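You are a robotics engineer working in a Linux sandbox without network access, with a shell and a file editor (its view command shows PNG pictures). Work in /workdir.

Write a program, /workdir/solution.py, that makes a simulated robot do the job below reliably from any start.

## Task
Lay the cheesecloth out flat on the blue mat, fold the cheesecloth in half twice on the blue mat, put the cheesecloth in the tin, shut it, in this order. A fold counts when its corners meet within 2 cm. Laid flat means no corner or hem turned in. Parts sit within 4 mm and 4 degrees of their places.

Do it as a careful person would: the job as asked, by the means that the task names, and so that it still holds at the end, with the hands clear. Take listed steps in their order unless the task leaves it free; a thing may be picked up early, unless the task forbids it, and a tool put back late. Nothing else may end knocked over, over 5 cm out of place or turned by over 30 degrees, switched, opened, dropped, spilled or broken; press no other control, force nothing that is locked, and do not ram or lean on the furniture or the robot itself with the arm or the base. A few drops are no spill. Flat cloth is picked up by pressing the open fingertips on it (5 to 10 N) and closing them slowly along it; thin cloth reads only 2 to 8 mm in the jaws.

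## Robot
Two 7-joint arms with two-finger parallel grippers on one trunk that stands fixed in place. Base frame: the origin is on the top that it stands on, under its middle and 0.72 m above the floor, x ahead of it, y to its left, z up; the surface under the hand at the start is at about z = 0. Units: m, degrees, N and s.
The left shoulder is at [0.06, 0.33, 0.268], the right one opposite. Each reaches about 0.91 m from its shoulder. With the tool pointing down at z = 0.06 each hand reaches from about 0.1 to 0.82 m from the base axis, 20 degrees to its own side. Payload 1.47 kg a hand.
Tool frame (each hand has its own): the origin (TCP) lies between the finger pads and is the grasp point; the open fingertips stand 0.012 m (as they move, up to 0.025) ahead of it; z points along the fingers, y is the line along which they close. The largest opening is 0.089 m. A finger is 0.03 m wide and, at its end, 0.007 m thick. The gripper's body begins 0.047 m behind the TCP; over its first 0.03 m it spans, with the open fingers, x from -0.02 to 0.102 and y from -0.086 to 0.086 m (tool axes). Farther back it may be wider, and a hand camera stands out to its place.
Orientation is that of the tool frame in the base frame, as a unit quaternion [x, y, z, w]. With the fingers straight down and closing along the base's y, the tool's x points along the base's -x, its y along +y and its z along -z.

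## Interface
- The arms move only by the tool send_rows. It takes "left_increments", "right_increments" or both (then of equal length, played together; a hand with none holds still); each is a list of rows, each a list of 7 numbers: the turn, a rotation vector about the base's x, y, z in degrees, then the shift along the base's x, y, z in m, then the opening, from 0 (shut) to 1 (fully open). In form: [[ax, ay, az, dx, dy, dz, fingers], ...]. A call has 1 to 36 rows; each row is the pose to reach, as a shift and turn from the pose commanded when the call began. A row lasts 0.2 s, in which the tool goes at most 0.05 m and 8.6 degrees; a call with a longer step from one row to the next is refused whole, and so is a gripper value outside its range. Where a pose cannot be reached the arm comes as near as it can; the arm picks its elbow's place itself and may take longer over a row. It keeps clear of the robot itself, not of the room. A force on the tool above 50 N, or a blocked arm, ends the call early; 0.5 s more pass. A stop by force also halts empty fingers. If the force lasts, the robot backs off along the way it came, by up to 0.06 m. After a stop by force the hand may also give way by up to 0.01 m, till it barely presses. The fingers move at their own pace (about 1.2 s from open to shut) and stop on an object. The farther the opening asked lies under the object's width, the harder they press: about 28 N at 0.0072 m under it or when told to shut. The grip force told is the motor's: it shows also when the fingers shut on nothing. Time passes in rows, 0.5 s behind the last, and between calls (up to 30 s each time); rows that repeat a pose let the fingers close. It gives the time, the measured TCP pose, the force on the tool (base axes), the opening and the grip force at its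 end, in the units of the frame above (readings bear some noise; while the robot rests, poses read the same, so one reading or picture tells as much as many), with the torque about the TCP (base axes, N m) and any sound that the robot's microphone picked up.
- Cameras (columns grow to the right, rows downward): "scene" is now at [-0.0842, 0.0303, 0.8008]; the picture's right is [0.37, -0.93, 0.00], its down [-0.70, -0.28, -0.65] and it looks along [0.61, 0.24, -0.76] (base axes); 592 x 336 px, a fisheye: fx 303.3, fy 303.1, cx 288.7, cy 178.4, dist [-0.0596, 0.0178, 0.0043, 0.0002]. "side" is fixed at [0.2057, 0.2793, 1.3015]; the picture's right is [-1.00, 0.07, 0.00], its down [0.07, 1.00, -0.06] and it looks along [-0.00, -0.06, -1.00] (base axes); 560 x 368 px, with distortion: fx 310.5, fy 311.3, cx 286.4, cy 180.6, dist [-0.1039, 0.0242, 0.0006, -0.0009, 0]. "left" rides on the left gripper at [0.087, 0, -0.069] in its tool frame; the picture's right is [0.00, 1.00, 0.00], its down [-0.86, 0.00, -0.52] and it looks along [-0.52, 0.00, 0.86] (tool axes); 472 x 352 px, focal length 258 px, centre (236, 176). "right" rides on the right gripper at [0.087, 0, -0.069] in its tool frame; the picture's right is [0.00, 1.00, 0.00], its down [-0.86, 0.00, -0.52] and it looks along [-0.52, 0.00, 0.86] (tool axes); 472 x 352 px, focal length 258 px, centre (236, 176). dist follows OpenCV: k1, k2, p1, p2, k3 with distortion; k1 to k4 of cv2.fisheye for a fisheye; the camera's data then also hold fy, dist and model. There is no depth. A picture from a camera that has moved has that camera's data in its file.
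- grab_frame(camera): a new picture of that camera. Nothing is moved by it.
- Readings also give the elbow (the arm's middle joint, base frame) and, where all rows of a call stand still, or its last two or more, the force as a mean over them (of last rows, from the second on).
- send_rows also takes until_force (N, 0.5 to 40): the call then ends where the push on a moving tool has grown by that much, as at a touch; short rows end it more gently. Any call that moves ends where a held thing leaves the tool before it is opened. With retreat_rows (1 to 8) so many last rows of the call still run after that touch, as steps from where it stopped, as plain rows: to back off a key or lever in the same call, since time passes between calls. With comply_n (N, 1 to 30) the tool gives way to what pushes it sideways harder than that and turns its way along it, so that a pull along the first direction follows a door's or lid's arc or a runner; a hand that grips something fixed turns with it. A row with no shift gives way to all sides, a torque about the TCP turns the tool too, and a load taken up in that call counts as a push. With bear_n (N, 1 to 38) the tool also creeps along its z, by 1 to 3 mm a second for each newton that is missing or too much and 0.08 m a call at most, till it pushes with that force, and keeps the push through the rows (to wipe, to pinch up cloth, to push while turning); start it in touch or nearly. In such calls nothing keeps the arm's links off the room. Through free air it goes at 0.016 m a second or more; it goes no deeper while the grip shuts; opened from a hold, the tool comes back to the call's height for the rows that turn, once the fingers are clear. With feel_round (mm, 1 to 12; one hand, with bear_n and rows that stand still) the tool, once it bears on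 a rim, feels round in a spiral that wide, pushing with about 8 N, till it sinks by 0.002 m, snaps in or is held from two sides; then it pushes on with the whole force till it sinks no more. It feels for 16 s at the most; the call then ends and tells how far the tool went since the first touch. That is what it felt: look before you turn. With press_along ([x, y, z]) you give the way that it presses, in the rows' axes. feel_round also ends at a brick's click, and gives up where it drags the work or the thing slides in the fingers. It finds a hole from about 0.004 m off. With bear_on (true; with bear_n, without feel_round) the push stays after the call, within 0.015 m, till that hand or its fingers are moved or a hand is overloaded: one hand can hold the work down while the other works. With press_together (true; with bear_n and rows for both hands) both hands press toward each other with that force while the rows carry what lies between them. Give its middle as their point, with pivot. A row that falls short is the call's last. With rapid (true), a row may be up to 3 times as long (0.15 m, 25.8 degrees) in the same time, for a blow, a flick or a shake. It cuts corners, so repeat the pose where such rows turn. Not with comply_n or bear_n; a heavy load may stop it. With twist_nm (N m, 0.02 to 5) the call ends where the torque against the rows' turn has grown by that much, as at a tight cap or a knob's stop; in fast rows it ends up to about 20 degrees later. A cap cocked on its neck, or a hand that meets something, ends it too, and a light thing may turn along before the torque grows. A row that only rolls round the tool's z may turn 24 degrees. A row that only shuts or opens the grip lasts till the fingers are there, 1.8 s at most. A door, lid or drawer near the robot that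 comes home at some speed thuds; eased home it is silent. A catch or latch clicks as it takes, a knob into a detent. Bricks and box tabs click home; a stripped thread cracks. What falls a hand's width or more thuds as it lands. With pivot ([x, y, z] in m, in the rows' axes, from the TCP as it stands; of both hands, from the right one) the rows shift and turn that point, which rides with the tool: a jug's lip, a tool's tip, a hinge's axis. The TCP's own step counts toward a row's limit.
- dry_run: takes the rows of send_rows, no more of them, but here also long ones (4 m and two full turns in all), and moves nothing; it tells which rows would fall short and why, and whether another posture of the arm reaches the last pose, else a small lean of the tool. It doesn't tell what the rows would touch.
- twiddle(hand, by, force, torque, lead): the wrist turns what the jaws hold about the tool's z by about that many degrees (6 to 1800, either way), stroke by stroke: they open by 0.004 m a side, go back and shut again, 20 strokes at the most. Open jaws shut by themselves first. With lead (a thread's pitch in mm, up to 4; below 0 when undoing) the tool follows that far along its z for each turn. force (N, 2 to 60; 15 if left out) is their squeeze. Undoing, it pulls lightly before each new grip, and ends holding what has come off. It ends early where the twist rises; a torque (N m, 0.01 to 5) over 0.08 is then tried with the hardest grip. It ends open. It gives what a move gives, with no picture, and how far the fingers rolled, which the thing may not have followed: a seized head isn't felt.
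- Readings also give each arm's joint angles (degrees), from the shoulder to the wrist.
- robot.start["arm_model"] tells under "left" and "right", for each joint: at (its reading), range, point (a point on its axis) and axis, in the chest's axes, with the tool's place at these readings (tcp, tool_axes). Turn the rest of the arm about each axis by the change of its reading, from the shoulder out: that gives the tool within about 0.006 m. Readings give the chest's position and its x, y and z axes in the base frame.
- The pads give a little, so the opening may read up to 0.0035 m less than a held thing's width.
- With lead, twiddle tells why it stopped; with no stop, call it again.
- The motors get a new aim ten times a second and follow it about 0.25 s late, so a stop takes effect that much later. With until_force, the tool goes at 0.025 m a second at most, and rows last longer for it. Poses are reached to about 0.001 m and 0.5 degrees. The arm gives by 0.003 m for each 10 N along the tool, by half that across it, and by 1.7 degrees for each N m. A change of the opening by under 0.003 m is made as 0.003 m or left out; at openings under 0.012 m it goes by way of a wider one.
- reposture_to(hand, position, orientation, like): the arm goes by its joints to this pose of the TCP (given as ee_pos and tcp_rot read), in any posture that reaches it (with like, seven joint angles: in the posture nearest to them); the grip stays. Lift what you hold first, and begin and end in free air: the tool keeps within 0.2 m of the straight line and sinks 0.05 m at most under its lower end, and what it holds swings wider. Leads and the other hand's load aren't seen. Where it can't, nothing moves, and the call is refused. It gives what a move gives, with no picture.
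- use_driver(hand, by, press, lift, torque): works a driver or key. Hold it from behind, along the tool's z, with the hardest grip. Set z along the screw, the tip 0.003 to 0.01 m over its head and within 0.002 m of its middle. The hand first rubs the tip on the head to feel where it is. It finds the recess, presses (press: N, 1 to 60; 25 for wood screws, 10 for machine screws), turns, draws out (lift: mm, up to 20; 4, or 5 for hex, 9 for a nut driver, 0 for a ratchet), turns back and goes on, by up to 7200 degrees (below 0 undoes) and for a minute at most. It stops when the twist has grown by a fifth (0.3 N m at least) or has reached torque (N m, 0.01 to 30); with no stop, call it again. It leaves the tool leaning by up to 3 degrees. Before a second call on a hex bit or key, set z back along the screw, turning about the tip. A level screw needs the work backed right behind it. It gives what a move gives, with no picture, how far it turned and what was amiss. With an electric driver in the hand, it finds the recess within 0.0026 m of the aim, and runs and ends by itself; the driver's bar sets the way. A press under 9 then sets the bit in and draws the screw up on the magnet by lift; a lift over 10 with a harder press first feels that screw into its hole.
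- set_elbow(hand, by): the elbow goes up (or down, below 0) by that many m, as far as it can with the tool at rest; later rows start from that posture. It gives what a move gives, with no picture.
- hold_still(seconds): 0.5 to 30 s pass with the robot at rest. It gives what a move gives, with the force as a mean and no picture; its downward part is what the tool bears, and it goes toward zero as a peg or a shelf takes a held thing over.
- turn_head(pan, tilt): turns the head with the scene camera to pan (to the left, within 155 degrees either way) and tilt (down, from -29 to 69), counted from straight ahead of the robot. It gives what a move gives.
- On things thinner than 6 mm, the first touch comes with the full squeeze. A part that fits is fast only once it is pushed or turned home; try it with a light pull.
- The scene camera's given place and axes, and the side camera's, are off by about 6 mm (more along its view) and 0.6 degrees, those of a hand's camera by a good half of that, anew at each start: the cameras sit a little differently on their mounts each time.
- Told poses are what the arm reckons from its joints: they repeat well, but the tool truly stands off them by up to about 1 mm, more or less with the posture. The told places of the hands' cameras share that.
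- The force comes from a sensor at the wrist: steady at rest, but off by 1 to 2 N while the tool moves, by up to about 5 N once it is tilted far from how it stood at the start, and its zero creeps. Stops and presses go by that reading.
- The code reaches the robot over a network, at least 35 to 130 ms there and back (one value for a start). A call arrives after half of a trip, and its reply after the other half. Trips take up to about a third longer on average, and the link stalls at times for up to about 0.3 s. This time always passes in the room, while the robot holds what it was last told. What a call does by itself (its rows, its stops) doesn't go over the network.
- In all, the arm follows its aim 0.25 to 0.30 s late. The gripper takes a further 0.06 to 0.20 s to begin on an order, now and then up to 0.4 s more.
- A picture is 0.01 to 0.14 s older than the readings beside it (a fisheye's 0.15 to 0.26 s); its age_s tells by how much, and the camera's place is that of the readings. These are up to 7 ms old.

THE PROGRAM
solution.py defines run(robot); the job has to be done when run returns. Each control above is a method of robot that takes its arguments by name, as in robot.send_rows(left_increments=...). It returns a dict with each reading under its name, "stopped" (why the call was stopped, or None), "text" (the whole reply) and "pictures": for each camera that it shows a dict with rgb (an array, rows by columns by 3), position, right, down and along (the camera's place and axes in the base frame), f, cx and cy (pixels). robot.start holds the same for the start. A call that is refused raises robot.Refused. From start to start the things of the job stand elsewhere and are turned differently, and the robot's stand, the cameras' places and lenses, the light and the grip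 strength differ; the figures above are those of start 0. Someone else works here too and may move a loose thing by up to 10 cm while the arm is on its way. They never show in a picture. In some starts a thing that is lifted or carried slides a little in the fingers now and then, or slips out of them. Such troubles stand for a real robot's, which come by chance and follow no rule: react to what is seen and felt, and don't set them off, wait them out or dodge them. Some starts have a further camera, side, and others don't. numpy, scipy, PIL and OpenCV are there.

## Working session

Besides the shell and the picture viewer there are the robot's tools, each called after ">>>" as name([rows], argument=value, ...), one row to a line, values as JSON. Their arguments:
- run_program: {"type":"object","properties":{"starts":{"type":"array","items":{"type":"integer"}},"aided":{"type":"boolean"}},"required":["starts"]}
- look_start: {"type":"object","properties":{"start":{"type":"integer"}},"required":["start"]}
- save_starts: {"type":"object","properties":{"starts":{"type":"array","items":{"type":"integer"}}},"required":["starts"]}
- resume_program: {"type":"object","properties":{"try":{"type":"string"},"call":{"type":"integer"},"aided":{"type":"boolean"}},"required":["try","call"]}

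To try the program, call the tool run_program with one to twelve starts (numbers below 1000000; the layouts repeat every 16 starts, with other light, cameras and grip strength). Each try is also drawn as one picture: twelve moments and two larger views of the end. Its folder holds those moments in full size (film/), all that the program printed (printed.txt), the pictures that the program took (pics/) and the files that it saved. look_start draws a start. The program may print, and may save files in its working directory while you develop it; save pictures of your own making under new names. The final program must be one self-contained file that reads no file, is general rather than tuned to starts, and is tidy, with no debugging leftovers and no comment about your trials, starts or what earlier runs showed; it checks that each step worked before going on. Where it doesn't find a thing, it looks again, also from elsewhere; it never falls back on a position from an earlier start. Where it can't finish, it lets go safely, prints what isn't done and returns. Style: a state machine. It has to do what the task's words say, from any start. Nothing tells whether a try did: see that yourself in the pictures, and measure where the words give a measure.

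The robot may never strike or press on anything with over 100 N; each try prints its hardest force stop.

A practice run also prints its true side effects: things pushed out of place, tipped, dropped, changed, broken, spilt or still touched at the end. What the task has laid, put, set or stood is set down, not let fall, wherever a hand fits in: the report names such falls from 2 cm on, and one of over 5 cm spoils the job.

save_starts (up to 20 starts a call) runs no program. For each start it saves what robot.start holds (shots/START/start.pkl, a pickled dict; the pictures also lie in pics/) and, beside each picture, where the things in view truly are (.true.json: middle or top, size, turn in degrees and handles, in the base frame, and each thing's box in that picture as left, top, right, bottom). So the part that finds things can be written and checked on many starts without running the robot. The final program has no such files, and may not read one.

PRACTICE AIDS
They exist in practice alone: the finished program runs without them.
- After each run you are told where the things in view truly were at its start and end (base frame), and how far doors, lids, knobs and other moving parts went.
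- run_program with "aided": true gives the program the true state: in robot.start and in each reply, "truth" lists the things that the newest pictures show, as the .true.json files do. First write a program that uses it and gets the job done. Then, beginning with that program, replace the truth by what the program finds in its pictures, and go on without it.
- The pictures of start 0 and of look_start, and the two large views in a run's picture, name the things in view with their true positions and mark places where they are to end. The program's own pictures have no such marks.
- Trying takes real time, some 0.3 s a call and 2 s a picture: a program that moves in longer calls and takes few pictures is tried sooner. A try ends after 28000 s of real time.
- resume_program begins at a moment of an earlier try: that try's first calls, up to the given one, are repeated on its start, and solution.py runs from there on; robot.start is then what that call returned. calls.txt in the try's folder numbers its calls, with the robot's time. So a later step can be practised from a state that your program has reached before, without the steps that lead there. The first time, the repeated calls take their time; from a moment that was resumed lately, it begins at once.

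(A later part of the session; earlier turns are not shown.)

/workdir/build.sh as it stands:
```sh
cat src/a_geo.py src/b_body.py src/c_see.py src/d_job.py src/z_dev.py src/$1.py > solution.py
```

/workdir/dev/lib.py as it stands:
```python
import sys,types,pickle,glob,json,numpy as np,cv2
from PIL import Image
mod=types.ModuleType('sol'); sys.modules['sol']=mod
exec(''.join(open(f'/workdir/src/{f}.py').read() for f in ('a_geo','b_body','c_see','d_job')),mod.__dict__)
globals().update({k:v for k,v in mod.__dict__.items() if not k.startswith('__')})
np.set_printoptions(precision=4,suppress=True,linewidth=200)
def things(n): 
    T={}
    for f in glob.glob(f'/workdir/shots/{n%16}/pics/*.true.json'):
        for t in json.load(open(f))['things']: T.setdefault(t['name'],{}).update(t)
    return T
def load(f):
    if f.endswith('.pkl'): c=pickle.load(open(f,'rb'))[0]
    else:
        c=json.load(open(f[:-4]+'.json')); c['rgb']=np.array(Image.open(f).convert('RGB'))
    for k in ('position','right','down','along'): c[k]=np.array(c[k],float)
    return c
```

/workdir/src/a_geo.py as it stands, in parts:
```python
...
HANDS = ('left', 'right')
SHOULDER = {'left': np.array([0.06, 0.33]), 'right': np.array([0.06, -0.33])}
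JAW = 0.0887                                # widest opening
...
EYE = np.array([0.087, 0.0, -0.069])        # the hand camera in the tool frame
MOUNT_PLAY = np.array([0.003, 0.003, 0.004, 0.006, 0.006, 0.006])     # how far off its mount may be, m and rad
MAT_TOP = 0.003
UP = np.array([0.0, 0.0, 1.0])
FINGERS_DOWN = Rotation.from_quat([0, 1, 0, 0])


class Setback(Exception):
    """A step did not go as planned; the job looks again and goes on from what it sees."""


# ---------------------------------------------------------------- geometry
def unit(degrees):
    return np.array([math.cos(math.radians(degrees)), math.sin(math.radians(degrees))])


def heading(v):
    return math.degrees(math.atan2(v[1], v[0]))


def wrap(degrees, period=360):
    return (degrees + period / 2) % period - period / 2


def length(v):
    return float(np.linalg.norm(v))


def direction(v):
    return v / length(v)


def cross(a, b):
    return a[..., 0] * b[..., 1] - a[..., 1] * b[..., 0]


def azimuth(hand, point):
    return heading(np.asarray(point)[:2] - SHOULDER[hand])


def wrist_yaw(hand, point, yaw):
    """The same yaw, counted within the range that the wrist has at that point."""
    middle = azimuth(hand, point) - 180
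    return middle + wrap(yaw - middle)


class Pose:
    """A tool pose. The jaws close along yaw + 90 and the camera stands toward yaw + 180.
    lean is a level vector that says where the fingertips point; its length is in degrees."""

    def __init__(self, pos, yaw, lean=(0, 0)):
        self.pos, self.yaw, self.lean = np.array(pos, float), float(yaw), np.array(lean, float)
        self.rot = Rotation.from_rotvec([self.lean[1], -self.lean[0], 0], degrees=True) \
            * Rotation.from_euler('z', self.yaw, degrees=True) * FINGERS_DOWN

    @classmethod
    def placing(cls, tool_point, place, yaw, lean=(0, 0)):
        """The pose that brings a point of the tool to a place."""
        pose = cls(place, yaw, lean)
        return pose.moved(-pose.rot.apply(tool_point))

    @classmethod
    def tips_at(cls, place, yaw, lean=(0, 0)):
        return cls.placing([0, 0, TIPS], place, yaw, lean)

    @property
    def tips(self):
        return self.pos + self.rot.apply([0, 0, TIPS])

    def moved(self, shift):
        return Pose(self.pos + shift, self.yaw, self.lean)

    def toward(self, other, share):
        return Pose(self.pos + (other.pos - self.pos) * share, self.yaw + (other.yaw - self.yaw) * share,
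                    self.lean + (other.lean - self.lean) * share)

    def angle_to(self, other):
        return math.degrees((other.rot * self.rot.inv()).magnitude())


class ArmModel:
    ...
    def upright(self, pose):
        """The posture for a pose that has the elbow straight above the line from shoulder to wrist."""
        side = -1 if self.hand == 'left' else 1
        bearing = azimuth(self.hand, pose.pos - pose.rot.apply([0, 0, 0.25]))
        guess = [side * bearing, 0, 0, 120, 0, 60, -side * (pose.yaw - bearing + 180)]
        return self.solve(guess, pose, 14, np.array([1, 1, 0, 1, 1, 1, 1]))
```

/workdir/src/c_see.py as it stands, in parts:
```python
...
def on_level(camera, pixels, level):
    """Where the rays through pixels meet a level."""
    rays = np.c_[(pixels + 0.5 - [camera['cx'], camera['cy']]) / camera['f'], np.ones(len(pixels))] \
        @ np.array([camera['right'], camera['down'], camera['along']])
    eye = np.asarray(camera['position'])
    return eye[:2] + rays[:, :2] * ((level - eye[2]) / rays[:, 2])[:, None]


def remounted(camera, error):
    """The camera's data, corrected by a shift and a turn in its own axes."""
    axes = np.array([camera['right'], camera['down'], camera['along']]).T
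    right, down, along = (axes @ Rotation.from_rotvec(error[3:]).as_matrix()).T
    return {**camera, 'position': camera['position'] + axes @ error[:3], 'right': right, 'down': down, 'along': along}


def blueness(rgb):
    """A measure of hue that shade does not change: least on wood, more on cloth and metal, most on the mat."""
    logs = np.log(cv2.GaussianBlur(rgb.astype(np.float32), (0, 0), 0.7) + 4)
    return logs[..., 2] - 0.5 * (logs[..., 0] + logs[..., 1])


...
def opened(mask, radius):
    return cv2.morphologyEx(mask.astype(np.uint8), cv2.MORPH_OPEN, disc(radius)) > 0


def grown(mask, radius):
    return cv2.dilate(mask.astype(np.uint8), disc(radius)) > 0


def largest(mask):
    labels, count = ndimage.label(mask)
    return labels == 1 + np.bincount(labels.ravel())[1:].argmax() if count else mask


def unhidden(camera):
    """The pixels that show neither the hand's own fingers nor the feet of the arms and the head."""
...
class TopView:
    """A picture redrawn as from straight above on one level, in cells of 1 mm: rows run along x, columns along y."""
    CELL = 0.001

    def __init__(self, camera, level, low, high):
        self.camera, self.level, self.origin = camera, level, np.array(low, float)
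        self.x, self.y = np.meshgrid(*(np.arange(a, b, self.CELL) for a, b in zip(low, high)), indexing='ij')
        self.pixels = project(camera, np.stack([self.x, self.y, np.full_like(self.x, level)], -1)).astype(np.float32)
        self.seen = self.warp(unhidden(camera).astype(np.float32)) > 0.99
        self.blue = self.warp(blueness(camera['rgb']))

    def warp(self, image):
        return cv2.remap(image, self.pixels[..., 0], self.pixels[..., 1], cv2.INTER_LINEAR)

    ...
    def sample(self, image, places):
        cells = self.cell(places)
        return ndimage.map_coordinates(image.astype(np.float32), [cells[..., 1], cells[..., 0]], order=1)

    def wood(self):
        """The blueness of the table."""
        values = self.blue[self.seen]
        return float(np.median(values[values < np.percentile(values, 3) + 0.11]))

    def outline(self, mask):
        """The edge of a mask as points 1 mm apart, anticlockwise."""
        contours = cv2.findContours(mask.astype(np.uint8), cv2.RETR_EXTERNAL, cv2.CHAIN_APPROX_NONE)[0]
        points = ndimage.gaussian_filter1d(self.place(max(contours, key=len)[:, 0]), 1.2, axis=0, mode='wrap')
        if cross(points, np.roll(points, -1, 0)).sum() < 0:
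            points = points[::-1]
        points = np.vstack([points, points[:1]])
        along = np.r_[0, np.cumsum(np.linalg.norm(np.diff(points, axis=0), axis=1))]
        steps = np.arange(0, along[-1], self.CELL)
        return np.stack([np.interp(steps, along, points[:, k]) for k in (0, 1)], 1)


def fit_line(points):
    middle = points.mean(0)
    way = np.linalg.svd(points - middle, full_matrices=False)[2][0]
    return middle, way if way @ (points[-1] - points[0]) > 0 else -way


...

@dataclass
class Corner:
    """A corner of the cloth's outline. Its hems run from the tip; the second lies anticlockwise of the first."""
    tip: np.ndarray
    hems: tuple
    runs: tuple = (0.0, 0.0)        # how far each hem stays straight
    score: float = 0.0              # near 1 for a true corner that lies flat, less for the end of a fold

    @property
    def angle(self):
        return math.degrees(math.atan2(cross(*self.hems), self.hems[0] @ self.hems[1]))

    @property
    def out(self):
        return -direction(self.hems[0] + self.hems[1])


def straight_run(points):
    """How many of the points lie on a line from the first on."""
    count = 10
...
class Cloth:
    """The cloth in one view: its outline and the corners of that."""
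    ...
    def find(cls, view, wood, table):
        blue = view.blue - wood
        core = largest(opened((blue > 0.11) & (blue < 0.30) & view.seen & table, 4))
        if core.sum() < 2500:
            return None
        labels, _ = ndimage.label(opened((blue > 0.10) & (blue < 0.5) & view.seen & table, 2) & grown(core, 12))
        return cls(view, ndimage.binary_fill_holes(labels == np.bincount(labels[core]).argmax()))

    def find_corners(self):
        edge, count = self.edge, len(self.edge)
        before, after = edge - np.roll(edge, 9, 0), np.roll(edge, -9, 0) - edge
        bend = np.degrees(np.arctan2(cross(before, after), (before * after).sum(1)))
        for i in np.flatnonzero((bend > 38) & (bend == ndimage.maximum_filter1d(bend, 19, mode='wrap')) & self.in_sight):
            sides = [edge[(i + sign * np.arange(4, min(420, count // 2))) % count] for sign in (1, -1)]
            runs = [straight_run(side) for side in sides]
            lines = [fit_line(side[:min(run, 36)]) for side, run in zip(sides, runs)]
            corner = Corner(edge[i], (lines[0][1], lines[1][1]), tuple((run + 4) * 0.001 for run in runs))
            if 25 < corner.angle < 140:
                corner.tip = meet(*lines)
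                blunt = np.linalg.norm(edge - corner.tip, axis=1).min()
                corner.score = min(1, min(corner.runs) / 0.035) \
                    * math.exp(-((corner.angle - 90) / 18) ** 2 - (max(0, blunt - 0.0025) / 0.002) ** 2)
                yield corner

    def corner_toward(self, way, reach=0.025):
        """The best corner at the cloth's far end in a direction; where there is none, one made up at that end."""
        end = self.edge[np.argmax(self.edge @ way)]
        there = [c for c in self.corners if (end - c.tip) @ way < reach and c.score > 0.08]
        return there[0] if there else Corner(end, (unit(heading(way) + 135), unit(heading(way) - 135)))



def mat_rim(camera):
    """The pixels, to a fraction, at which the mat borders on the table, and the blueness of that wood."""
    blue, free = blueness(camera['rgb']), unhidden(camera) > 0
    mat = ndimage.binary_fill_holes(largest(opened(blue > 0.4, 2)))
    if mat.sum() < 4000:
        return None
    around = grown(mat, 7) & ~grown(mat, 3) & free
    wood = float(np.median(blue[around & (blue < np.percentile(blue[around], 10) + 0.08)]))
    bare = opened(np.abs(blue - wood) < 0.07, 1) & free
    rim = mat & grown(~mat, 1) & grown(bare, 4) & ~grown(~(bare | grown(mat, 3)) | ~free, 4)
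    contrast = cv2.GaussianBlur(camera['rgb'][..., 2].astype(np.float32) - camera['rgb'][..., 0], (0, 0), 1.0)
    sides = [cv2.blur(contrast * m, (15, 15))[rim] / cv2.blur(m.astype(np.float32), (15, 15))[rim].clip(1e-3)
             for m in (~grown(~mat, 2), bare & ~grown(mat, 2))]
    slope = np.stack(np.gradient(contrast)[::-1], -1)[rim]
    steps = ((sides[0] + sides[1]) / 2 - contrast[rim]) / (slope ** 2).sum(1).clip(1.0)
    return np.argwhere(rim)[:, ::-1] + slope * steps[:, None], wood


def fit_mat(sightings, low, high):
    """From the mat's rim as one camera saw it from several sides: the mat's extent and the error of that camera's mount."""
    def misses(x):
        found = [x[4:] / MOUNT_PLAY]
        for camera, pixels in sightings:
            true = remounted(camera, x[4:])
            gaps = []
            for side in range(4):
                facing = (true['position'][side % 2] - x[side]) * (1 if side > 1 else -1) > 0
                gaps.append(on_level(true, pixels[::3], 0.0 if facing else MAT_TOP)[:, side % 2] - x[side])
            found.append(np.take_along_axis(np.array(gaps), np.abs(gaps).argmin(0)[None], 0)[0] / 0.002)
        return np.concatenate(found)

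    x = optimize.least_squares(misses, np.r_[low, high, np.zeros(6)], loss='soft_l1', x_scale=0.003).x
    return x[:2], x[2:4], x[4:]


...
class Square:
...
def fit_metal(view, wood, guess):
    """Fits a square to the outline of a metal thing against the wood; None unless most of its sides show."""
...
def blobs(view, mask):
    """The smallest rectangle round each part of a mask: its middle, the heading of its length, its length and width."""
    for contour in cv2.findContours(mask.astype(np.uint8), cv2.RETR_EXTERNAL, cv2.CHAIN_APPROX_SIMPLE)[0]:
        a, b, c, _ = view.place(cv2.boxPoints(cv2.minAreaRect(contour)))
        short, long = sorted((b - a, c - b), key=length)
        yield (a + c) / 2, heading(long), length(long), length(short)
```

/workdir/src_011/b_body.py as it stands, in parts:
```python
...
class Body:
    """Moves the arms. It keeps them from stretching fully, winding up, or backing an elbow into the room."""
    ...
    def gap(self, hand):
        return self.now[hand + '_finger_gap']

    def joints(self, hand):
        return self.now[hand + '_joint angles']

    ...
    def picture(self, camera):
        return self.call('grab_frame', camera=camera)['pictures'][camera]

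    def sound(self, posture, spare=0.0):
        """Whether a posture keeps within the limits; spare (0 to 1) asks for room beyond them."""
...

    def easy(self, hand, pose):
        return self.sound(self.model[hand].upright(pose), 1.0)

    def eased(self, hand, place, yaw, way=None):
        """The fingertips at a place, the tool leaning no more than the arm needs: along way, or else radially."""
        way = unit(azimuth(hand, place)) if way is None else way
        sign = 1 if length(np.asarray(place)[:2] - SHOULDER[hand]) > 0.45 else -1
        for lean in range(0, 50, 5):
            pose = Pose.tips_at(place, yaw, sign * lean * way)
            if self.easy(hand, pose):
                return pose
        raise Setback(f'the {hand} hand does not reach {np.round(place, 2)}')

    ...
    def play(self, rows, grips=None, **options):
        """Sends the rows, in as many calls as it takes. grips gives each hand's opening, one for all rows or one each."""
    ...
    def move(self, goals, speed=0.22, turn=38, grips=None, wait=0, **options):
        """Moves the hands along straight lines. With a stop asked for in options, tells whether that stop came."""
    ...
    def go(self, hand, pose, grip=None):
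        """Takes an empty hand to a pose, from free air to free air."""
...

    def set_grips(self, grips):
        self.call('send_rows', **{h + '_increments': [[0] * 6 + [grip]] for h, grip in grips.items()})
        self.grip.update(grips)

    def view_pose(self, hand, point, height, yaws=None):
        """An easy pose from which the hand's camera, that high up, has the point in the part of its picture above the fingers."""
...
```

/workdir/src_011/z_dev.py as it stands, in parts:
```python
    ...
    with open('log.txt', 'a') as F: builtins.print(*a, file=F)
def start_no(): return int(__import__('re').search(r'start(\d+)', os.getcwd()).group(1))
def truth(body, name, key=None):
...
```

```bash
cd /workdir; cat > dev/t4.py <<'E'
from lib import *
for n in range(8):
    T=things(n); lid=T['tin lid']; tin=np.array(T['tin']['top'][:2]); m=np.array(T['blue mat']['top'][:2])
    for f in sorted(glob.glob(f'/workdir/runs/003_start{n}/pics/00[48]_left.png')):
        c=load(f)
        if '004' in f:
            v=TopView(c,0.02,(-0.2,0.4),(0.3,0.9)); w=v.wood()
            w=float(np.median(v.blue[v.seen&(v.blue<-0.15)]))
            B=[b for b in blobs(v,opened((v.blue>w+0.55)&v.seen,2)) if 0.05<b[2]<0.12 and b[3]<0.04]
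            if not B: print(n,'none'); continue
            b=B[0]; s=fit_metal(v,w,Square(b[0],b[1],0.224))
            H=c['position'][2]
            print(n,'lid bar',b[0],round(b[1],1),round(b[2],3),round(b[3],3),'| sq',s and (s.middle-lid['centre'][:2],round(s.yaw,1),round(s.size,4),'z',round(H-(H-0.02)*0.224/s.size,4)),'truth yaw',lid['yaw'],'wood',round(w,2))
        else:
            v=TopView(c,0.05,tin-0.2,tin+0.2); w=float(np.median(v.blue[v.seen&(v.blue<-0.15)]))
            s=fit_metal(v,w,Square(tin+0.005,2,0.214)); print(n,'   tin',s and (s.middle-tin,round(s.yaw,1),round(s.size,4)))
E
cd dev; python3 t4.py; python3 - <<'E'
from PIL import Image
a=Image.open('/workdir/runs/003_start3/pics/008_left.png').crop((0,110,360,350)).resize((1080,720),Image.LANCZOS)
b=Image.open('/workdir/runs/003_start3/pics/004_left.png').crop((160,0,360,180)).resize((800,720),Image.LANCZOS)
W=Image.new('RGB',(1880,720)); W.paste(a,(0,0)); W.paste(b,(1080,0)); W.save('/tmp/m.png')
E
```

```text
0 lid bar [0.0706 0.6149] 43.3 0.086 0.016 | sq (array([ 0.0027, -0.0062]), np.float64(43.0), np.float64(0.2244), 'z', np.float64(0.0207)) truth yaw 43.0 wood -0.27
0    tin (array([-0.008 ,  0.0012]), np.float64(0.4), np.float64(0.2139))
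3 lid bar [0.002  0.6282] 73.1 0.086 0.022 | sq (array([0.007 , 0.0031]), np.float64(73.1), np.float64(0.2233), 'z', np.float64(0.0188)) truth yaw 73.0 wood -0.41
3    tin (array([ 0.0007, -0.0041]), np.float64(-0.3), np.float64(0.2149))
4 lid bar [-0.0164  0.5796] 93.7 0.085 0.025 | sq (array([0.0031, 0.0027]), np.float64(93.6), np.float64(0.2239), 'z', np.float64(0.0198)) truth yaw 94.0 wood -0.32
5 lid bar [0.083  0.6207] 163.9 0.086 0.019 | sq (array([-0.0006,  0.0008]), np.float64(163.7), np.float64(0.2274), 'z', np.float64(0.026)) truth yaw 164.0 wood -0.34
5    tin (array([0.0013, 0.0015]), np.float64(0.4), np.float64(0.2196))
6 lid bar [0.0902 0.5232] 103.8 0.089 0.021 | sq (array([-0.0043, -0.0049]), np.float64(103.9), np.float64(0.2265), 'z', np.float64(0.0245)) truth yaw 104.0 wood -0.37
6    tin (array([-0.007 ,  0.0029]), np.float64(0.0), np.float64(0.2177))
7 lid bar [0.0177 0.5792] 125.2 0.085 0.026 | sq (array([-0.0017, -0.0026]), np.float64(125.4), np.float64(0.2269), 'z', np.float64(0.0251)) truth yaw 125.0 wood -0.39
7    tin (array([-0.0018,  0.0037]), np.float64(0.4), np.float64(0.2187))
```

View /tmp/m.png

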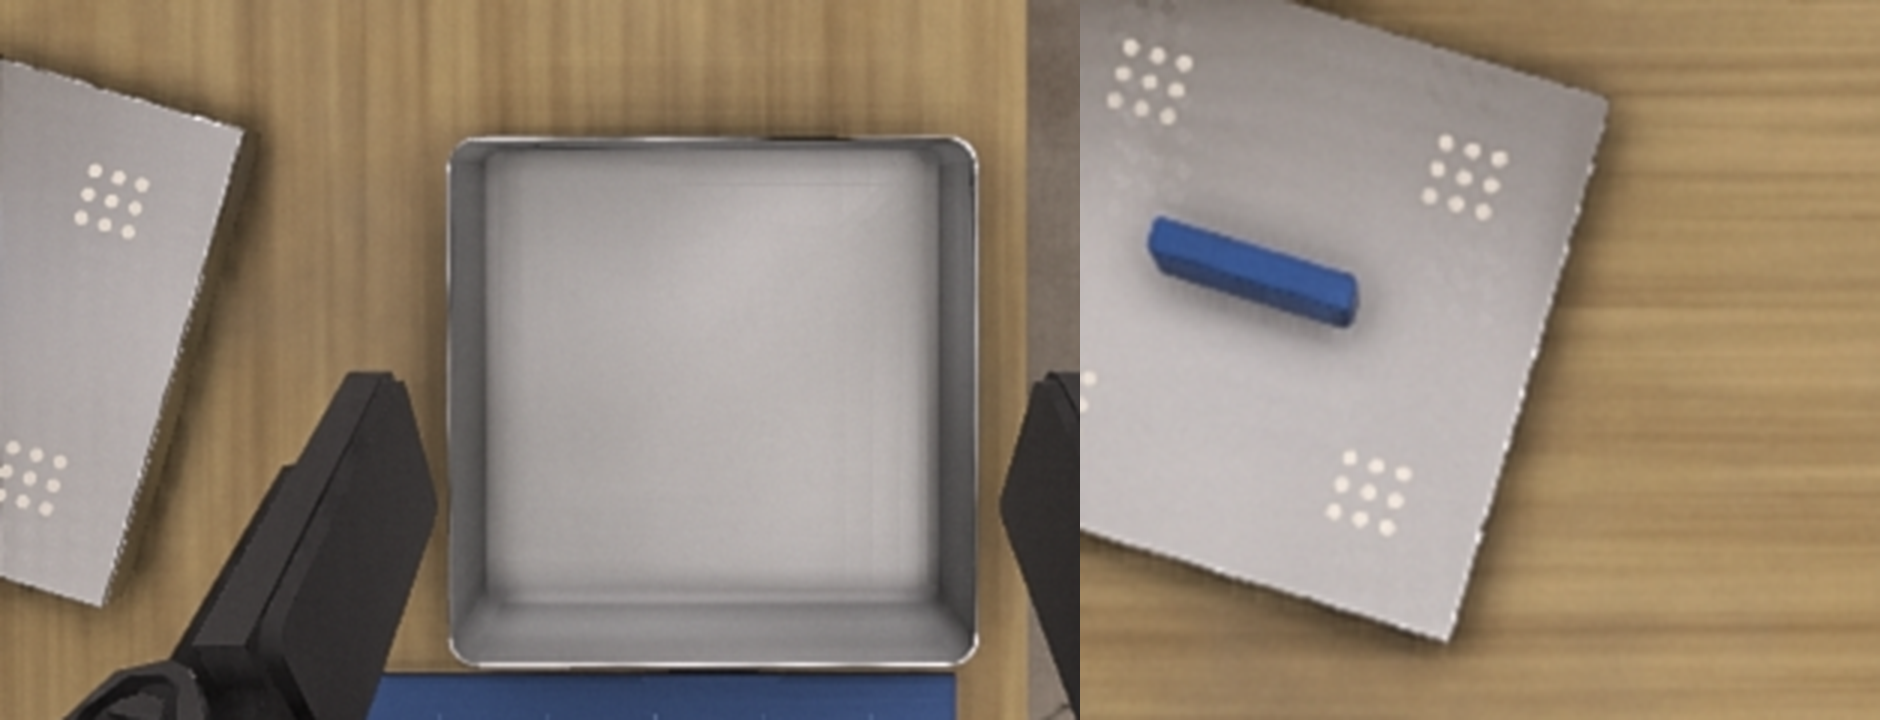

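```bash
cd /workdir; cat > dev/t5.py <<'E'
from lib import *
import re
for f in sorted(glob.glob('/workdir/runs/01[012]_start*/p*.pkl')):
    if not re.search('inspect|fold1|fold2',f): continue
    n=int(re.search(r'start(\d+)',f).group(1)); m=np.array(things(n)['blue mat']['top'][:2])
    c=load(f); r=mat_rim(c)
    v=TopView(c,0.004,(0,-0.5),(m[0]+.22,m[1]+.22)); cl=Cloth.find(v,r[1],True)
    if not cl: print(f,'none'); continue
    mid,yaw,L,W=max(blobs(v,cl.mask),key=lambda b:b[2]); u,w=unit(yaw),unit(yaw+90)
    gaps=[np.linalg.norm(cl.edge-(mid+a*u*L/2+b*w*W/2),axis=1).min() for a in(1,-1) for b in (1,-1)]
    b=v.blue[cl.mask]-r[1]; val=v.warp(c['rgb'].max(2))[cl.mask]
    print(f[14:],'wood',round(r[1],2),'cloth',np.percentile(b,[2,50,98]).round(2),'val',int(np.median(val)),'| box',round(L,3),round(W,3),'fill',round(cl.area/L/W,3),'gaps',(np.array(gaps)*1e3).round(),'sight',cl.in_sight.mean().round(2))
E
cd dev; python3 t5.py; cd ..; for n in 0 2 3 1; do grep stretch runs/011_start$n/moves.txt | python3 -c "
import sys,re,numpy as np
for l in sys.stdin:
    p=[np.array(x.split(),float) for x in re.findall(r'[lr] \[([^\]]*)\]',l)]; print(round(np.linalg.norm(p[0]-p[1]),3),'stop' if 'as much' in l else '-',end=' | ')
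print()"; done
```

```text
010_start0/p005_inspect_right.pkl wood -0.29 cloth [0.19 0.19 0.32] val 204 | box 0.309 0.303 fill 0.95 gaps [12.  2. 14.  9.] sight 1.0
010_start0/p010_fold1_left.pkl wood -0.27 cloth [0.17 0.2  0.34] val 179 | box 0.305 0.15 fill 0.962 gaps [ 6.  4. 11.  3.] sight 1.0
010_start0/p014_fold2_left.pkl wood -0.27 cloth [0.16 0.19 0.37] val 191 | box 0.221 0.189 fill 0.69 gaps [17. 63. 48.  4.] sight 1.0
010_start13/p005_inspect_right.pkl wood -0.33 cloth [0.19 0.2  0.3 ] val 237 | box 0.305 0.295 fill 0.947 gaps [10.  1. 18.  6.] sight 1.0
010_start13/p010_fold1_left.pkl wood -0.38 cloth [0.18 0.2  0.37] val 229 | box 0.309 0.15 fill 0.962 gaps [12.  6. 11.  6.] sight 0.97
010_start13/p014_fold2_left.pkl wood -0.38 cloth [0.16 0.2  0.38] val 194 | box 0.2 0.177 fill 0.775 gaps [ 9. 43. 33.  3.] sight 1.0
010_start2/p005_inspect_right.pkl wood -0.41 cloth [0.2  0.21 0.33] val 208 | box 0.307 0.27 fill 0.948 gaps [7. 5. 3. 4.] sight 1.0
010_start2/p010_fold1_left.pkl wood -0.37 cloth [0.17 0.21 0.38] val 174 | box 0.313 0.149 fill 0.871 gaps [10.  3. 22. 10.] sight 0.98
010_start2/p014_fold2_left.pkl wood -0.37 cloth [0.16 0.21 0.38] val 177 | box 0.165 0.156 fill 0.886 gaps [ 9. 16. 35.  3.] sight 1.0
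010_start4/p005_inspect_right.pkl wood -0.38 cloth [0.19 0.21 0.33] val 203 | box 0.313 0.276 fill 0.946 gaps [7. 5. 4. 3.] sight 1.0
010_start4/p010_fold1_left.pkl wood -0.33 cloth [0.16 0.2  0.37] val 187 | box 0.311 0.144 fill 0.927 gaps [ 8.  6. 15.  7.] sight 1.0
010_start4/p014_fold2_left.pkl wood -0.32 cloth [0.15 0.2  0.38] val 186 | box 0.157 0.152 fill 0.87 gaps [16. 15. 16.  7.] sight 1.0
011_start0/p009_inspect_right.pkl wood -0.3 cloth [0.19 0.2  0.34] val 200 | box 0.305 0.3 fill 0.961 gaps [ 5. 10. 14.  4.] sight 1.0
011_start0/p013_fold1_left.pkl wood -0.27 cloth [0.19 0.2  0.36] val 185 | box 0.303 0.153 fill 0.972 gaps [3. 6. 2. 9.] sight 1.0
011_start1/p009_inspect_right.pkl wood -0.3 cloth [0.19 0.2  0.31] val 179 | box 0.303 0.281 fill 0.97 gaps [7. 4. 6. 2.] sight 1.0
011_start1/p013_fold1_left.pkl wood -0.24 cloth [0.2  0.2  0.36] val 205 | box 0.302 0.15 fill 0.97 gaps [2. 8. 1. 7.] sight 1.0
011_start13/p009_inspect_right.pkl wood -0.32 cloth [0.18 0.21 0.31] val 254 | box 0.305 0.298 fill 0.923 gaps [ 7.  3. 30. 34.] sight 0.94
011_start13/p013_fold1_left.pkl wood -0.38 cloth [0.2  0.21 0.37] val 216 | box 0.303 0.152 fill 0.971 gaps [3. 7. 2. 7.] sight 1.0
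011_start2/p009_inspect_right.pkl wood -0.41 cloth [0.2  0.2  0.35] val 226 | box 0.296 0.293 fill 0.955 gaps [ 6.  7. 15.  9.] sight 1.0
011_start3/p009_inspect_right.pkl wood -0.44 cloth [0.19 0.21 0.34] val 214 | box 0.303 0.293 fill 0.948 gaps [ 9. 12. 10.  7.] sight 1.0
011_start3/p013_fold1_left.pkl wood -0.41 cloth [0.21 0.21 0.37] val 194 | box 0.303 0.153 fill 0.972 gaps [3. 6. 2. 6.] sight 1.0
011_start4/p009_inspect_right.pkl wood -0.38 cloth [0.2  0.21 0.35] val 205 | box 0.303 0.301 fill 0.964 gaps [12.  8.  5. 18.] sight 0.97
011_start4/p013_fold1_left.pkl wood -0.33 cloth [0.19 0.2  0.36] val 219 | box 0.306 0.153 fill 0.966 gaps [2. 8. 2. 8.] sight 0.91
012_start0/p002_fold2_left.pkl wood -0.27 cloth [0.19 0.2  0.37] val 205 | box 0.304 0.159 fill 0.97 gaps [2. 8. 2. 8.] sight 1.0
012_start0/p007_fold2_left.pkl wood -0.26 cloth [0.18 0.19 0.37] val 195 | box 0.158 0.155 fill 0.975 gaps [8. 2. 6. 7.] sight 1.0
0.364 stop | 0.229 stop | 0.287 stop | 
0.368 stop | 0.214 stop | 
0.361 stop | 0.213 stop | 0.294 stop | 
0.359 stop | 0.214 stop | 0.289 stop | 
```

```bash
cd /workdir; python3 - <<'E'
s=open('src/a_geo.py').read()
s=s.replace("MAT_TOP = 0.003\n","")
s=s.replace("FINGERS_DOWN = Rotation.from_quat([0, 1, 0, 0])\n","""FINGERS_DOWN = Rotation.from_quat([0, 1, 0, 0])

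MAT_TOP = 0.003
CLOTH_SIDE = 0.298
TIN_SIDE, TIN_RIM = 0.214, 0.05
LID_SIDE, LID_TOP, LID_SHUT = 0.224, 0.018, 0.053       # its top on the table and on the tin
""")
open('src/a_geo.py','w').write(s)

s=open('src/b_body.py').read()
s=s.replace('''    def easy(self, hand, pose):
        return self.sound(self.model[hand].upright(pose), 1.0)
''','''    def easy(self, hand, pose, spare=1.0):
        return (pose.pos + pose.rot.apply(EYE))[0] > self.elbow_limit and self.sound(self.model[hand].upright(pose), spare)
''')
s=s.replace('''    def eased(self, hand, place, yaw, way=None):''','''    def eased(self, hand, place, yaw, way=None, lean=(0, 0), spare=1.0):''')
s=s.replace('''        for lean in range(0, 50, 5):
            pose = Pose.tips_at(place, yaw, sign * lean * way)
            if self.easy(hand, pose):''','''        for more in range(0, 50, 5):
            pose = Pose.tips_at(place, yaw, lean + sign * more * way)
            if self.easy(hand, pose, spare):''')
s=s.replace('''    def set_grips(self, grips):''','''    def hover(self, poses, opening, height=0.05):
        """Brings empty hands to that height over their poses."""
        for hand, pose in poses.items():
            here = self.pose(hand)
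            if abs(pose.yaw - here.yaw) > 60 or length(pose.pos - here.pos) > 0.35 or abs(self.joints(hand)[2]) > 25:
                self.go(hand, self.eased(hand, pose.tips + (height + 0.04) * UP, pose.yaw))
        self.move({h: pose.moved(height * UP) for h, pose in poses.items()}, grips=dict.fromkeys(poses, opening))

    def withdraw(self, hands):
        here = {h: self.pose(h) for h in hands}
        self.move({h: [p.moved(0.035 * UP), self.eased(h, p.tips + 0.09 * UP, p.yaw)] for h, p in here.items()})

    def park(self, hand):
        pose = Pose.tips_at([0.38, 0.56, 0.2], -150) if hand == 'left' else Pose.tips_at([0.42, -0.3, 0.2], -180)
        if length(pose.pos - self.pose(hand).pos) > 0.02:
            self.go(hand, pose)

    def set_grips(self, grips):''')
open('src/b_body.py','w').write(s)

s=open('src/c_see.py').read()
a=s.index("    def wood(self):"); b=s.index("    def outline(self")
s=s[:a]+s[b:]
s=s.replace('''    def __init__(self, camera, level, low, high):
        self.camera, self.level, self.origin = camera, level, np.array(low, float)
''','''    def __init__(self, camera, wood, level, low, high, edge_x=np.inf):
        self.origin = np.array(low, float)
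''')
s=s.replace('''        self.seen = self.warp(unhidden(camera).astype(np.float32)) > 0.99
        self.blue = self.warp(blueness(camera['rgb']))
''','''        eye = camera['position']
        on_table = eye[0] + (self.x - eye[0]) * eye[2] / (eye[2] - level) < edge_x
        self.seen = (self.warp(unhidden(camera).astype(np.float32)) > 0.99) & on_table
        self.blue = self.warp(blueness(camera['rgb'])) - wood
''')
s=s.replace('''in cells of 1 mm: rows run along x, columns along y."""''','''in cells of 1 mm: rows run along x, columns along y.
    Its blueness is counted from that of the wood."""''')
a=s.index("    @classmethod\n    def find(cls"); b=s.index("    def find_corners")
s=s[:a]+'''    @classmethod
    def find(cls, view, bluest=0.45):
        """The largest patch of the cloth's hue; bluest is where it ends against a bluer ground."""
        core = largest(opened((view.blue > 0.13) & (view.blue < 0.255) & view.seen, 4))
        if core.sum() < 2500:
            return None
        labels, _ = ndimage.label(opened((view.blue > 0.10) & (view.blue < bluest) & view.seen, 2) & grown(core, 12))
        return cls(view, ndimage.binary_fill_holes(labels == np.bincount(labels[core]).argmax()))

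    def box(self):
        return max(blobs(self.view, self.mask), key=lambda box: box.length)

    def rim(self, place, out):
        """Where the outline ends, going out along the line through a place."""
        ahead = self.edge[np.abs(cross(self.edge - place, out)) < 0.015]
        if not len(ahead):
            raise Setback('the cloth is not where it was')
        return place + out * ((ahead - place) @ out).max()

    def tip_toward(self, way):
        return self.edge[np.argmax(self.edge @ way)]

'''+s[b:]
s=s.replace("        end = self.edge[np.argmax(self.edge @ way)]\n        there","        end = self.tip_toward(way)\n        there")
a=s.index("@dataclass\nclass Square:")
s=s[:a]+'''def fit_metal(view, guess):
    """Fits a square to the outline of a metal thing against the wood; None unless most of its sides show."""
    square = guess
    for reach in (0.02, 0.007):
        offsets, points, sides = np.arange(reach, -reach, -0.0005), [], []
        for side in range(4):
            out, along = unit(square.yaw + 90 * side), unit(square.yaw + 90 * side + 90)
            for share in np.linspace(-0.42, 0.42, 25):
                line = square.middle + along * square.length * share + out * (square.length / 2 + offsets[:, None])
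                blue, seen = view.sample(view.blue, line), view.sample(view.seen, line) > 0.99
                steps = np.flatnonzero((blue[:-1] < 0.15) & (blue[1:] >= 0.15))
                steps = [i for i in steps if i >= 6 and seen[i - 6:i + 6].all() and blue[i - 6] < 0.08]
                if steps:
                    points.append(line[min(steps, key=lambda i: abs(offsets[i]))])
                    sides.append(side)
        if (np.bincount(sides, minlength=4) >= 6).sum() < 3:
            return None
        points, sides = np.array(points), np.array(sides)

        def misses(x):
            angles = np.radians(x[2] + 90 * sides)
            return ((points - x[:2]) * np.c_[np.cos(angles), np.sin(angles)]).sum(1) - x[3] / 2

        fit = optimize.least_squares(misses, [*square.middle, square.yaw, square.length], loss='cauchy', f_scale=0.001,
                                     x_scale=[1, 1, 500, 1])
        square = Box(fit.x[:2], fit.x[2], fit.x[3], fit.x[3])
    return square if (np.abs(fit.fun) < 0.002).sum() > 40 else None


class Scene:
    """Finds the things of the job with the hands' cameras."""

    def __init__(self, body):
        self.body = body
        self.mount = {hand: np.zeros(6) for hand in HANDS}
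        self.wood = {}
        self.mat_low = self.mat_high = self.edge_x = None

    def camera(self, hand):
        return remounted(self.body.picture(hand), self.mount[hand])

    def look(self, hand, point, height, yaws=None):
        self.body.go(hand, self.body.view_pose(hand, np.asarray(point, float), height, yaws), 1.0)
        return self.camera(hand)

    def find_mat(self):
        for point in ((0.32, 0.15), (0.35, 0.28), (0.35, -0.05), (0.22, 0.12)):
            camera = self.look('right', point, 0.45, [-180, -135])
            rim, wood = mat_rim(camera)
            if len(rim) > 100:
                low, high = np.percentile(on_level(camera, rim, MAT_TOP), [1, 99], axis=0)
                if (high - low).min() > CLOTH_SIDE:
                    self.mat_low, self.mat_high = low, high
                    return camera, rim, wood
        raise Setback('the mat is not in sight')

    def calibrate(self, hand, first=None):
        """Looks at the mat from several sides, which tells how the camera truly sits on its hand."""
        self.mount[hand] = np.zeros(6)
        if first is None:
            camera = self.look(hand, (self.mat_low + self.mat_high) / 2 + [0.06, 0], 0.42, [-180])
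            first = camera, *mat_rim(camera)
        sightings, self.wood[hand] = [first[:2]], first[2]
        corner = np.array([self.mat_high[0], self.mat_low[1]])
        for offset, yaw in (((-0.04, 0.03), -100), ((-0.02, 0.11), -180), ((-0.04, 0.03), -260)):
            camera = self.look(hand, corner + offset, 0.21, [yaw])
            sightings.append((camera, mat_rim(camera)[0]))
        if min(len(rim) for _, rim in sightings) < 60:
            raise Setback('the rim of the mat is not in sight')
        low, high, error = fit_mat(sightings, self.mat_low, self.mat_high)
        if np.abs(error / MOUNT_PLAY).max() > 5:
            raise Setback('the pictures of the mat do not agree')
        self.mount[hand] = error
        return low, high

    def find_table_edge(self, camera):
        view = TopView(camera, self.wood['right'], 0.0, [self.mat_high[0] + 0.008, self.mat_low[1]], self.mat_high + [0.1, 0])
        wooden = ((np.abs(view.blue) < 0.1) & view.seen).sum(1) > 0.5 * view.seen.sum(1)
        self.edge_x = view.x[np.argmin(np.r_[wooden[:-1], False]), 0]

    def view(self, hand, camera, level, low, high):
        return TopView(camera, self.wood[hand], level, low, high, self.edge_x - 0.002)

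    def cloth(self, hand, camera, level=MAT_TOP + 0.001):
        """The cloth, if it shows on the mat or to the right of it."""
        return Cloth.find(self.view(hand, camera, level, (0.0, -0.5), (self.edge_x, self.mat_high[1] + 0.03)))

    def cloth_in_tin(self, camera, tin):
        return Cloth.find(self.view('left', camera, 0.014, tin.middle - 0.25, tin.middle + 0.25), 0.26)

    def shelf_view(self, camera, level):
        """The table to the left of the mat."""
        return self.view('left', camera, level, (-0.25, self.mat_high[1] - 0.2), (self.edge_x, self.mat_high[1] + 0.55))

    def search(self, name, points, spot):
        """Looks over the points in turn till spot finds a thing, then measures it from straight above."""
        for point in points:
            for _ in range(3):
                try:
                    camera = self.look('left', point, 0.38, [-90, -135, -180, -45, -225])
                except Setback:
                    break
                rough, exact = spot(camera)
                if rough is None:
                    break
                if exact is not None and length(exact.middle - point) < 0.04:
                    return exact
                point = (exact or rough).middle
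        raise Setback(f'the {name} is not in sight')

    def spot_tin(self, camera):
        view = self.shelf_view(camera, TIN_RIM)
        metal = ndimage.binary_fill_holes((view.blue > 0.15) & view.seen)
        bars = [bar.middle for bar in self.bars(view)]
        boxes = [box for box in blobs(view, opened(metal & ~grown(view.blue > 0.55, 3), 6))
                 if 0.1 < box.width and box.length < 0.26 and all(length(bar - box.middle) > 0.1 for bar in bars)]
        if not boxes:
            return None, None
        rough = max(boxes, key=lambda box: box.width)
        return rough, self.measure_tin(view, rough)

    @staticmethod
    def measure_tin(view, rough):
        tin = fit_metal(view, Box(rough.middle, wrap(rough.yaw, 90), TIN_SIDE, TIN_SIDE))
        return tin if tin and abs(tin.length - TIN_SIDE) < 0.007 else None

    @staticmethod
    def bars(view):
        """Blue patches as small as the lid's handle."""
        return [box for box in blobs(view, opened((view.blue > 0.6) & view.seen, 2))
                if 0.06 < box.length < 0.11 and 0.008 < box.width < 0.04]

    def spot_lid(self, camera):
        """The lid, with its yaw along its handle; its height follows from how large it looks."""
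        level, view = LID_TOP, self.shelf_view(camera, LID_TOP + 0.015)
        bars = self.bars(view)
        if not bars:
            return None, None
        for level in (LID_TOP, LID_SHUT + 0.005):
            bar = (self.bars(self.shelf_view(camera, level + 0.012)) or bars)[0]
            lid = fit_metal(self.shelf_view(camera, level), Box(bar.middle, bar.yaw, LID_SIDE, LID_SIDE))
            if lid:
                eye, scale = camera['position'], (LID_SIDE + 0.001) / lid.length
                top = eye[2] + (level - eye[2]) * scale
                if abs(top - level) < 0.02:
                    return bar, Box(eye[:2] + (lid.middle - eye[:2]) * scale, lid.yaw, LID_SIDE, LID_SIDE, top)
        return bars[0], None

    def beside_mat(self, *offsets):
        return [np.array([self.mat_high[0], self.mat_high[1]]) + offset for offset in offsets]

    def find_tin(self, last=None):
        points = self.beside_mat((-0.12, 0.15), (-0.15, 0.3), (-0.3, 0.22))
        return self.search('tin', ([last.middle] if last else []) + points, self.spot_tin)

    def find_lid(self, last=None):
        points = self.beside_mat((-0.42, 0.22), (-0.3, 0.32), (-0.12, 0.15), (-0.1, 0.32), (-0.15, -0.05))
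        return self.search('lid', ([last.middle] if last else []) + points, self.spot_lid)
'''
s=s.replace('''def fit_line(points):''','''@dataclass
class Box:
    """A rectangle seen from above; its length runs along its yaw."""
    middle: np.ndarray
    yaw: float
    length: float
    width: float
    top: float = 0.0


def blobs(view, mask):
    """The smallest box round each part of a mask."""
    for contour in cv2.findContours(mask.astype(np.uint8), cv2.RETR_EXTERNAL, cv2.CHAIN_APPROX_SIMPLE)[0]:
        a, b, c, _ = view.place(cv2.boxPoints(cv2.minAreaRect(contour)))
        short, long = sorted((b - a, c - b), key=length)
        yield Box((a + c) / 2, heading(long), length(long), length(short))


def fit_line(points):''')
s=s.replace('''    if mat.sum() < 4000:
        return None
''','''    if mat.sum() < 4000:
        return np.zeros((0, 2)), 0.0
''')
s=s.replace("loss='soft_l1', x_scale=0.003","loss='cauchy', f_scale=2, x_scale=0.003")
s=s.replace("        level, view = LID_TOP, self.shelf_view(camera, LID_TOP + 0.015)\n        bars = self.bars(view)","        bars = self.bars(self.shelf_view(camera, LID_TOP + 0.012))")
open('src/c_see.py','w').write(s)
E
cat > src/d_job.py <<'E'


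# ---------------------------------------------------------------- handling cloth

PINCH = 0.45            # the opening from which flat cloth is pinched up
PINCH_AT = 0.026        # the middle of a pinch at a corner, along the hem that the jaws close along ...
PINCH_IN = 0.012        # ... and in from that hem
SIDES = {'left': 1, 'right': -1}


@dataclass
class Spot:
    """Where to pinch: the place, the way in which the jaws close, the yaw that suits best,
    and the heading in which the cloth leaves the hand."""
    place: np.ndarray
    way: np.ndarray
    suits: float
    leaves: float

    @classmethod
    def at_corner(cls, corner, hem, along=PINCH_AT):
        """A pinch that closes along the corner's first (0) or second (1) hem."""
        way = corner.hems[hem]
        return cls(corner.tip + way * along + corner.hems[1 - hem] * PINCH_IN, way,
                   heading(way) + (90 if hem else -90), heading(-corner.out))


class Fingers:
    """Takes hold of cloth, carries it and lets it go."""

    def __init__(self, body, scene):
        self.body, self.scene = body, scene
        self.twist = {}         # for a hand that holds cloth: its yaw less the heading in which the cloth leaves it

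    def holds(self, hand):
        return self.body.grip[hand] == 0 and self.body.gap(hand) > 0.0007

    def check_hold(self, hands):
        for hand in hands:
            if not self.holds(hand):
                raise Setback(f'the {hand} hand holds no cloth')

    @staticmethod
    def jaw_yaw(hand, place, way, suits):
        yaws = [wrist_yaw(hand, place, heading(way) + turn) for turn in (90, -90)]
        return min((y for y in yaws if abs(y - azimuth(hand, place) + 180) < 165), key=lambda y: abs(wrap(y - suits)))

    def pinch_pose(self, hand, spot):
        """Both fingertips level on the spot; where the tool has to lean, it is their lower edges that stand there."""
        yaw = self.jaw_yaw(hand, spot.place, spot.way, spot.suits)
        away = unit(yaw) * math.copysign(1, unit(yaw) @ unit(azimuth(hand, spot.place)))
        pose = self.body.eased(hand, [*spot.place, MAT_TOP + 0.004], yaw, away, spare=0.4)
        lean = length(pose.lean)
        return pose.moved(0.014 * np.r_[pose.lean / lean, math.sin(math.radians(lean))]) if lean else pose

    def rub(self, shifts, start, end, force):
        """Bears on the cloth with the fingertips and changes their opening slowly, each hand shifting as given."""
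        shares = np.linspace(0, 1, max(4, round(abs(end - start) * 18)) + 1)
        shares = [0, *(s for s in shares if not 0 < start + (end - start) * s < 0.14), 1]
        self.body.call('send_rows', bear_n=force, **{
            hand + '_increments': [[0, 0, 0, *(shift * s).tolist(), 0, float(start + (end - start) * s)] for s in shares]
            for hand, shift in shifts.items()})
        self.body.grip.update(dict.fromkeys(shifts, end))

    def pinch(self, spots):
        """Pinches up one layer at each hand's spot; tells whether all hands hold."""
        body = self.body
        poses = {hand: self.pinch_pose(hand, spot) for hand, spot in spots.items()}
        self.twist.update({hand: poses[hand].yaw - spot.leaves for hand, spot in spots.items()})
        body.hover(poses, PINCH)
        body.move(poses, speed=0.12)
        self.rub(dict.fromkeys(poses, np.zeros(2)), PINCH, 0.0, 7)
        body.move({hand: pose.moved(0.025 * UP) for hand, pose in poses.items()})
        return all(map(self.holds, poses))

    def scoop(self, hand, edge, inward, take, layers):
        """Takes all layers by their edge: one fingertip pins them, the other slides along the mat and turns the edge up."""
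        body, width, thickness = self.body, take + 0.005, 0.0018 + 0.0008 * layers
        yaw = self.jaw_yaw(hand, edge, inward, -150)
        tilt = inward * math.degrees(math.asin(thickness / (width + 0.007)))

        def astride(edge):
            return Pose.tips_at([*(edge + inward * (take - width / 2)), MAT_TOP + thickness + 0.003], yaw, tilt)

        body.hover({hand: astride(edge)}, width / JAW)
        cloth = self.scene.cloth(hand, self.scene.camera(hand))
        if cloth is None or length(cloth.rim(edge, -inward) - edge) > 0.012:
            raise Setback('the cloth is not where it was')
        pose = astride(cloth.rim(edge, -inward))
        body.move({hand: [pose.moved(0.03 * UP), pose]}, speed=0.1)
        shares = [0, 0, *np.linspace(0, 1, 8)[1:], 1, 1]
        body.call('send_rows', bear_n=7, **{hand + '_increments': [
            [0, 0, 0, *(inward * width / 2 * s).tolist(), 0, float(width / JAW * (1 - s))] for s in shares]})
        body.grip[hand] = 0.0
        body.move({hand: body.pose(hand).moved(0.03 * UP)})
        self.check_hold([hand])

    def yaw_for(self, hand, leaves, *places):
        """The yaw at which the cloth leaves a hand with that heading, as far as the wrist allows at all the places."""
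        bearings = [azimuth(hand, place) for place in places]
        low, high = max(bearings) - 335, min(bearings) - 25
        return float(np.clip((low + high) / 2 + wrap(leaves + self.twist[hand] - (low + high) / 2), low, high))

    def abreast(self, x, y, z, span, yaws, way=None):
        """Poses for both hands, side by side."""
        return {h: self.body.eased(h, [x, y + sign * span / 2, z], yaws[h], way) for h, sign in SIDES.items()}

    def carry(self, *stages, **options):
        self.body.move({hand: [stage[hand] for stage in stages] for hand in stages[0]}, **options)
        self.check_hold(stages[0])

    def stretch(self, most):
        """Draws the hands apart till the cloth between them is taut; gives their distance."""
        body = self.body
        here = {hand: body.pose(hand) for hand in HANDS}
        way = direction(here['left'].tips - here['right'].tips)
        body.move({h: here[h].moved(sign * way * most / 2) for h, sign in SIDES.items()}, speed=0.025, until_force=2.5)
        self.check_hold(HANDS)
        return length(body.pose('left').tips - body.pose('right').tips)

    def let_go(self, hands, opening=0.55, toward=(0, 0)):
        """Opens the jaws clear of the table. With toward, only the finger on that side moves."""
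        body, rows = self.body, {}
        shares = np.array([0.25, 0.5, 0.75, 1, 1])
        for hand in hands:
            here = body.pose(hand)
            shift = np.r_[toward, abs(here.rot.apply([0, 1, 0])[2]) * (1 + length(toward))] * opening * JAW / 2
            rows[hand] = [here.moved(shift * share) for share in shares]
        body.play(rows, dict.fromkeys(hands, shares * opening))
        body.withdraw(hands)


# ---------------------------------------------------------------- the job

HEAP, LAID, FOLDED_ONCE, FOLDED_TWICE, STOWED, SHUT = range(6)
STEPS = ('lay the cloth out flat', 'fold it once', 'fold it again', 'put it in the tin', 'shut the tin')


class Job:
    """The state machine: each state does one step and returns the next state."""
    MOST_SETBACKS = 14

    def __init__(self, robot):
        self.body = Body(robot)
        self.scene = Scene(self.body)
        self.fingers = Fingers(self.body, self.scene)
        self.stage = HEAP                   # how far the job has come, unless the next look shows otherwise
        self.surveyed = False
        self.cloth_at = self.cloth = self.tin = self.lid = self.lid_rest = None
        self.smoothings = 0

    def run(self):
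        state, setbacks = self.survey, 0
        while state:
            try:
                state = state()
            except Setback as setback:
                print(f'{state.__name__}: {setback}')
                setbacks += 1
                state = self.recover if setbacks < self.MOST_SETBACKS else self.give_up

    # ---- looking

    def survey(self):
        """Finds the mat and the table's edge, and calibrates both cameras on the mat."""
        body, scene = self.body, self.scene
        body.park('left')
        first = scene.find_mat()
        body.elbow_limit = scene.mat_high[0] - 0.58
        scene.calibrate('right', first)
        scene.find_table_edge(remounted(first[0], scene.mount['right']))
        body.park('right')
        scene.mat_low, scene.mat_high = scene.calibrate('left')
        self.cloth_at = np.array([scene.edge_x - 0.2, scene.mat_low[1] - 0.17])
        self.surveyed = True
        return self.assess

    def see_cloth(self, hand, point, height, yaws=None):
        cloth = self.scene.cloth(hand, self.scene.look(hand, point, height, yaws))
        if cloth is None:
            raise Setback('the cloth is not in sight')
        return cloth

    def find_cloth(self):
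        """The whole cloth as seen from above, looking first where it was left."""
        scene = self.scene
        hand, other = ('right', 'left') if self.stage < FOLDED_ONCE else ('left', 'right')
        self.body.park(other)
        height = {HEAP: 0.36, LAID: 0.42, FOLDED_ONCE: 0.34, FOLDED_TWICE: 0.28}[self.stage]
        points = [self.cloth_at, (scene.mat_low + scene.mat_high) / 2, (scene.edge_x - 0.2, -0.15)]
        for point in points:
            cloth = scene.cloth(hand, scene.look(hand, point, height, [-180, -135, -225]))
            height = 0.42
            if cloth and cloth.in_sight.mean() < 0.9:
                cloth = scene.cloth(hand, scene.look(hand, cloth.middle, height, [-180, -135, -225]))
            if cloth:
                return cloth
        return None

    def on_mat(self, cloth):
        return ((cloth.edge > self.scene.mat_low - 0.03) & (cloth.edge < self.scene.mat_high + 0.03)).all()

    def square_tips(self):
        """The cloth's near left, near right, far right and far left corners."""
        yaw = wrap(self.cloth.box().yaw, 90)
        return np.array([self.cloth.tip_toward(unit(yaw + turn)) for turn in (135, -135, -45, 45)])

    def assess(self):
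        """Checks the last step by the cloth's shape; a cloth that is not as it should be is laid out anew."""
        cloth = self.cloth = self.find_cloth()
        if cloth is None:
            return self.fetch_back
        self.cloth_at, box = cloth.middle, cloth.box()
        neat = self.on_mat(cloth) and cloth.area > 0.92 * box.length * box.width
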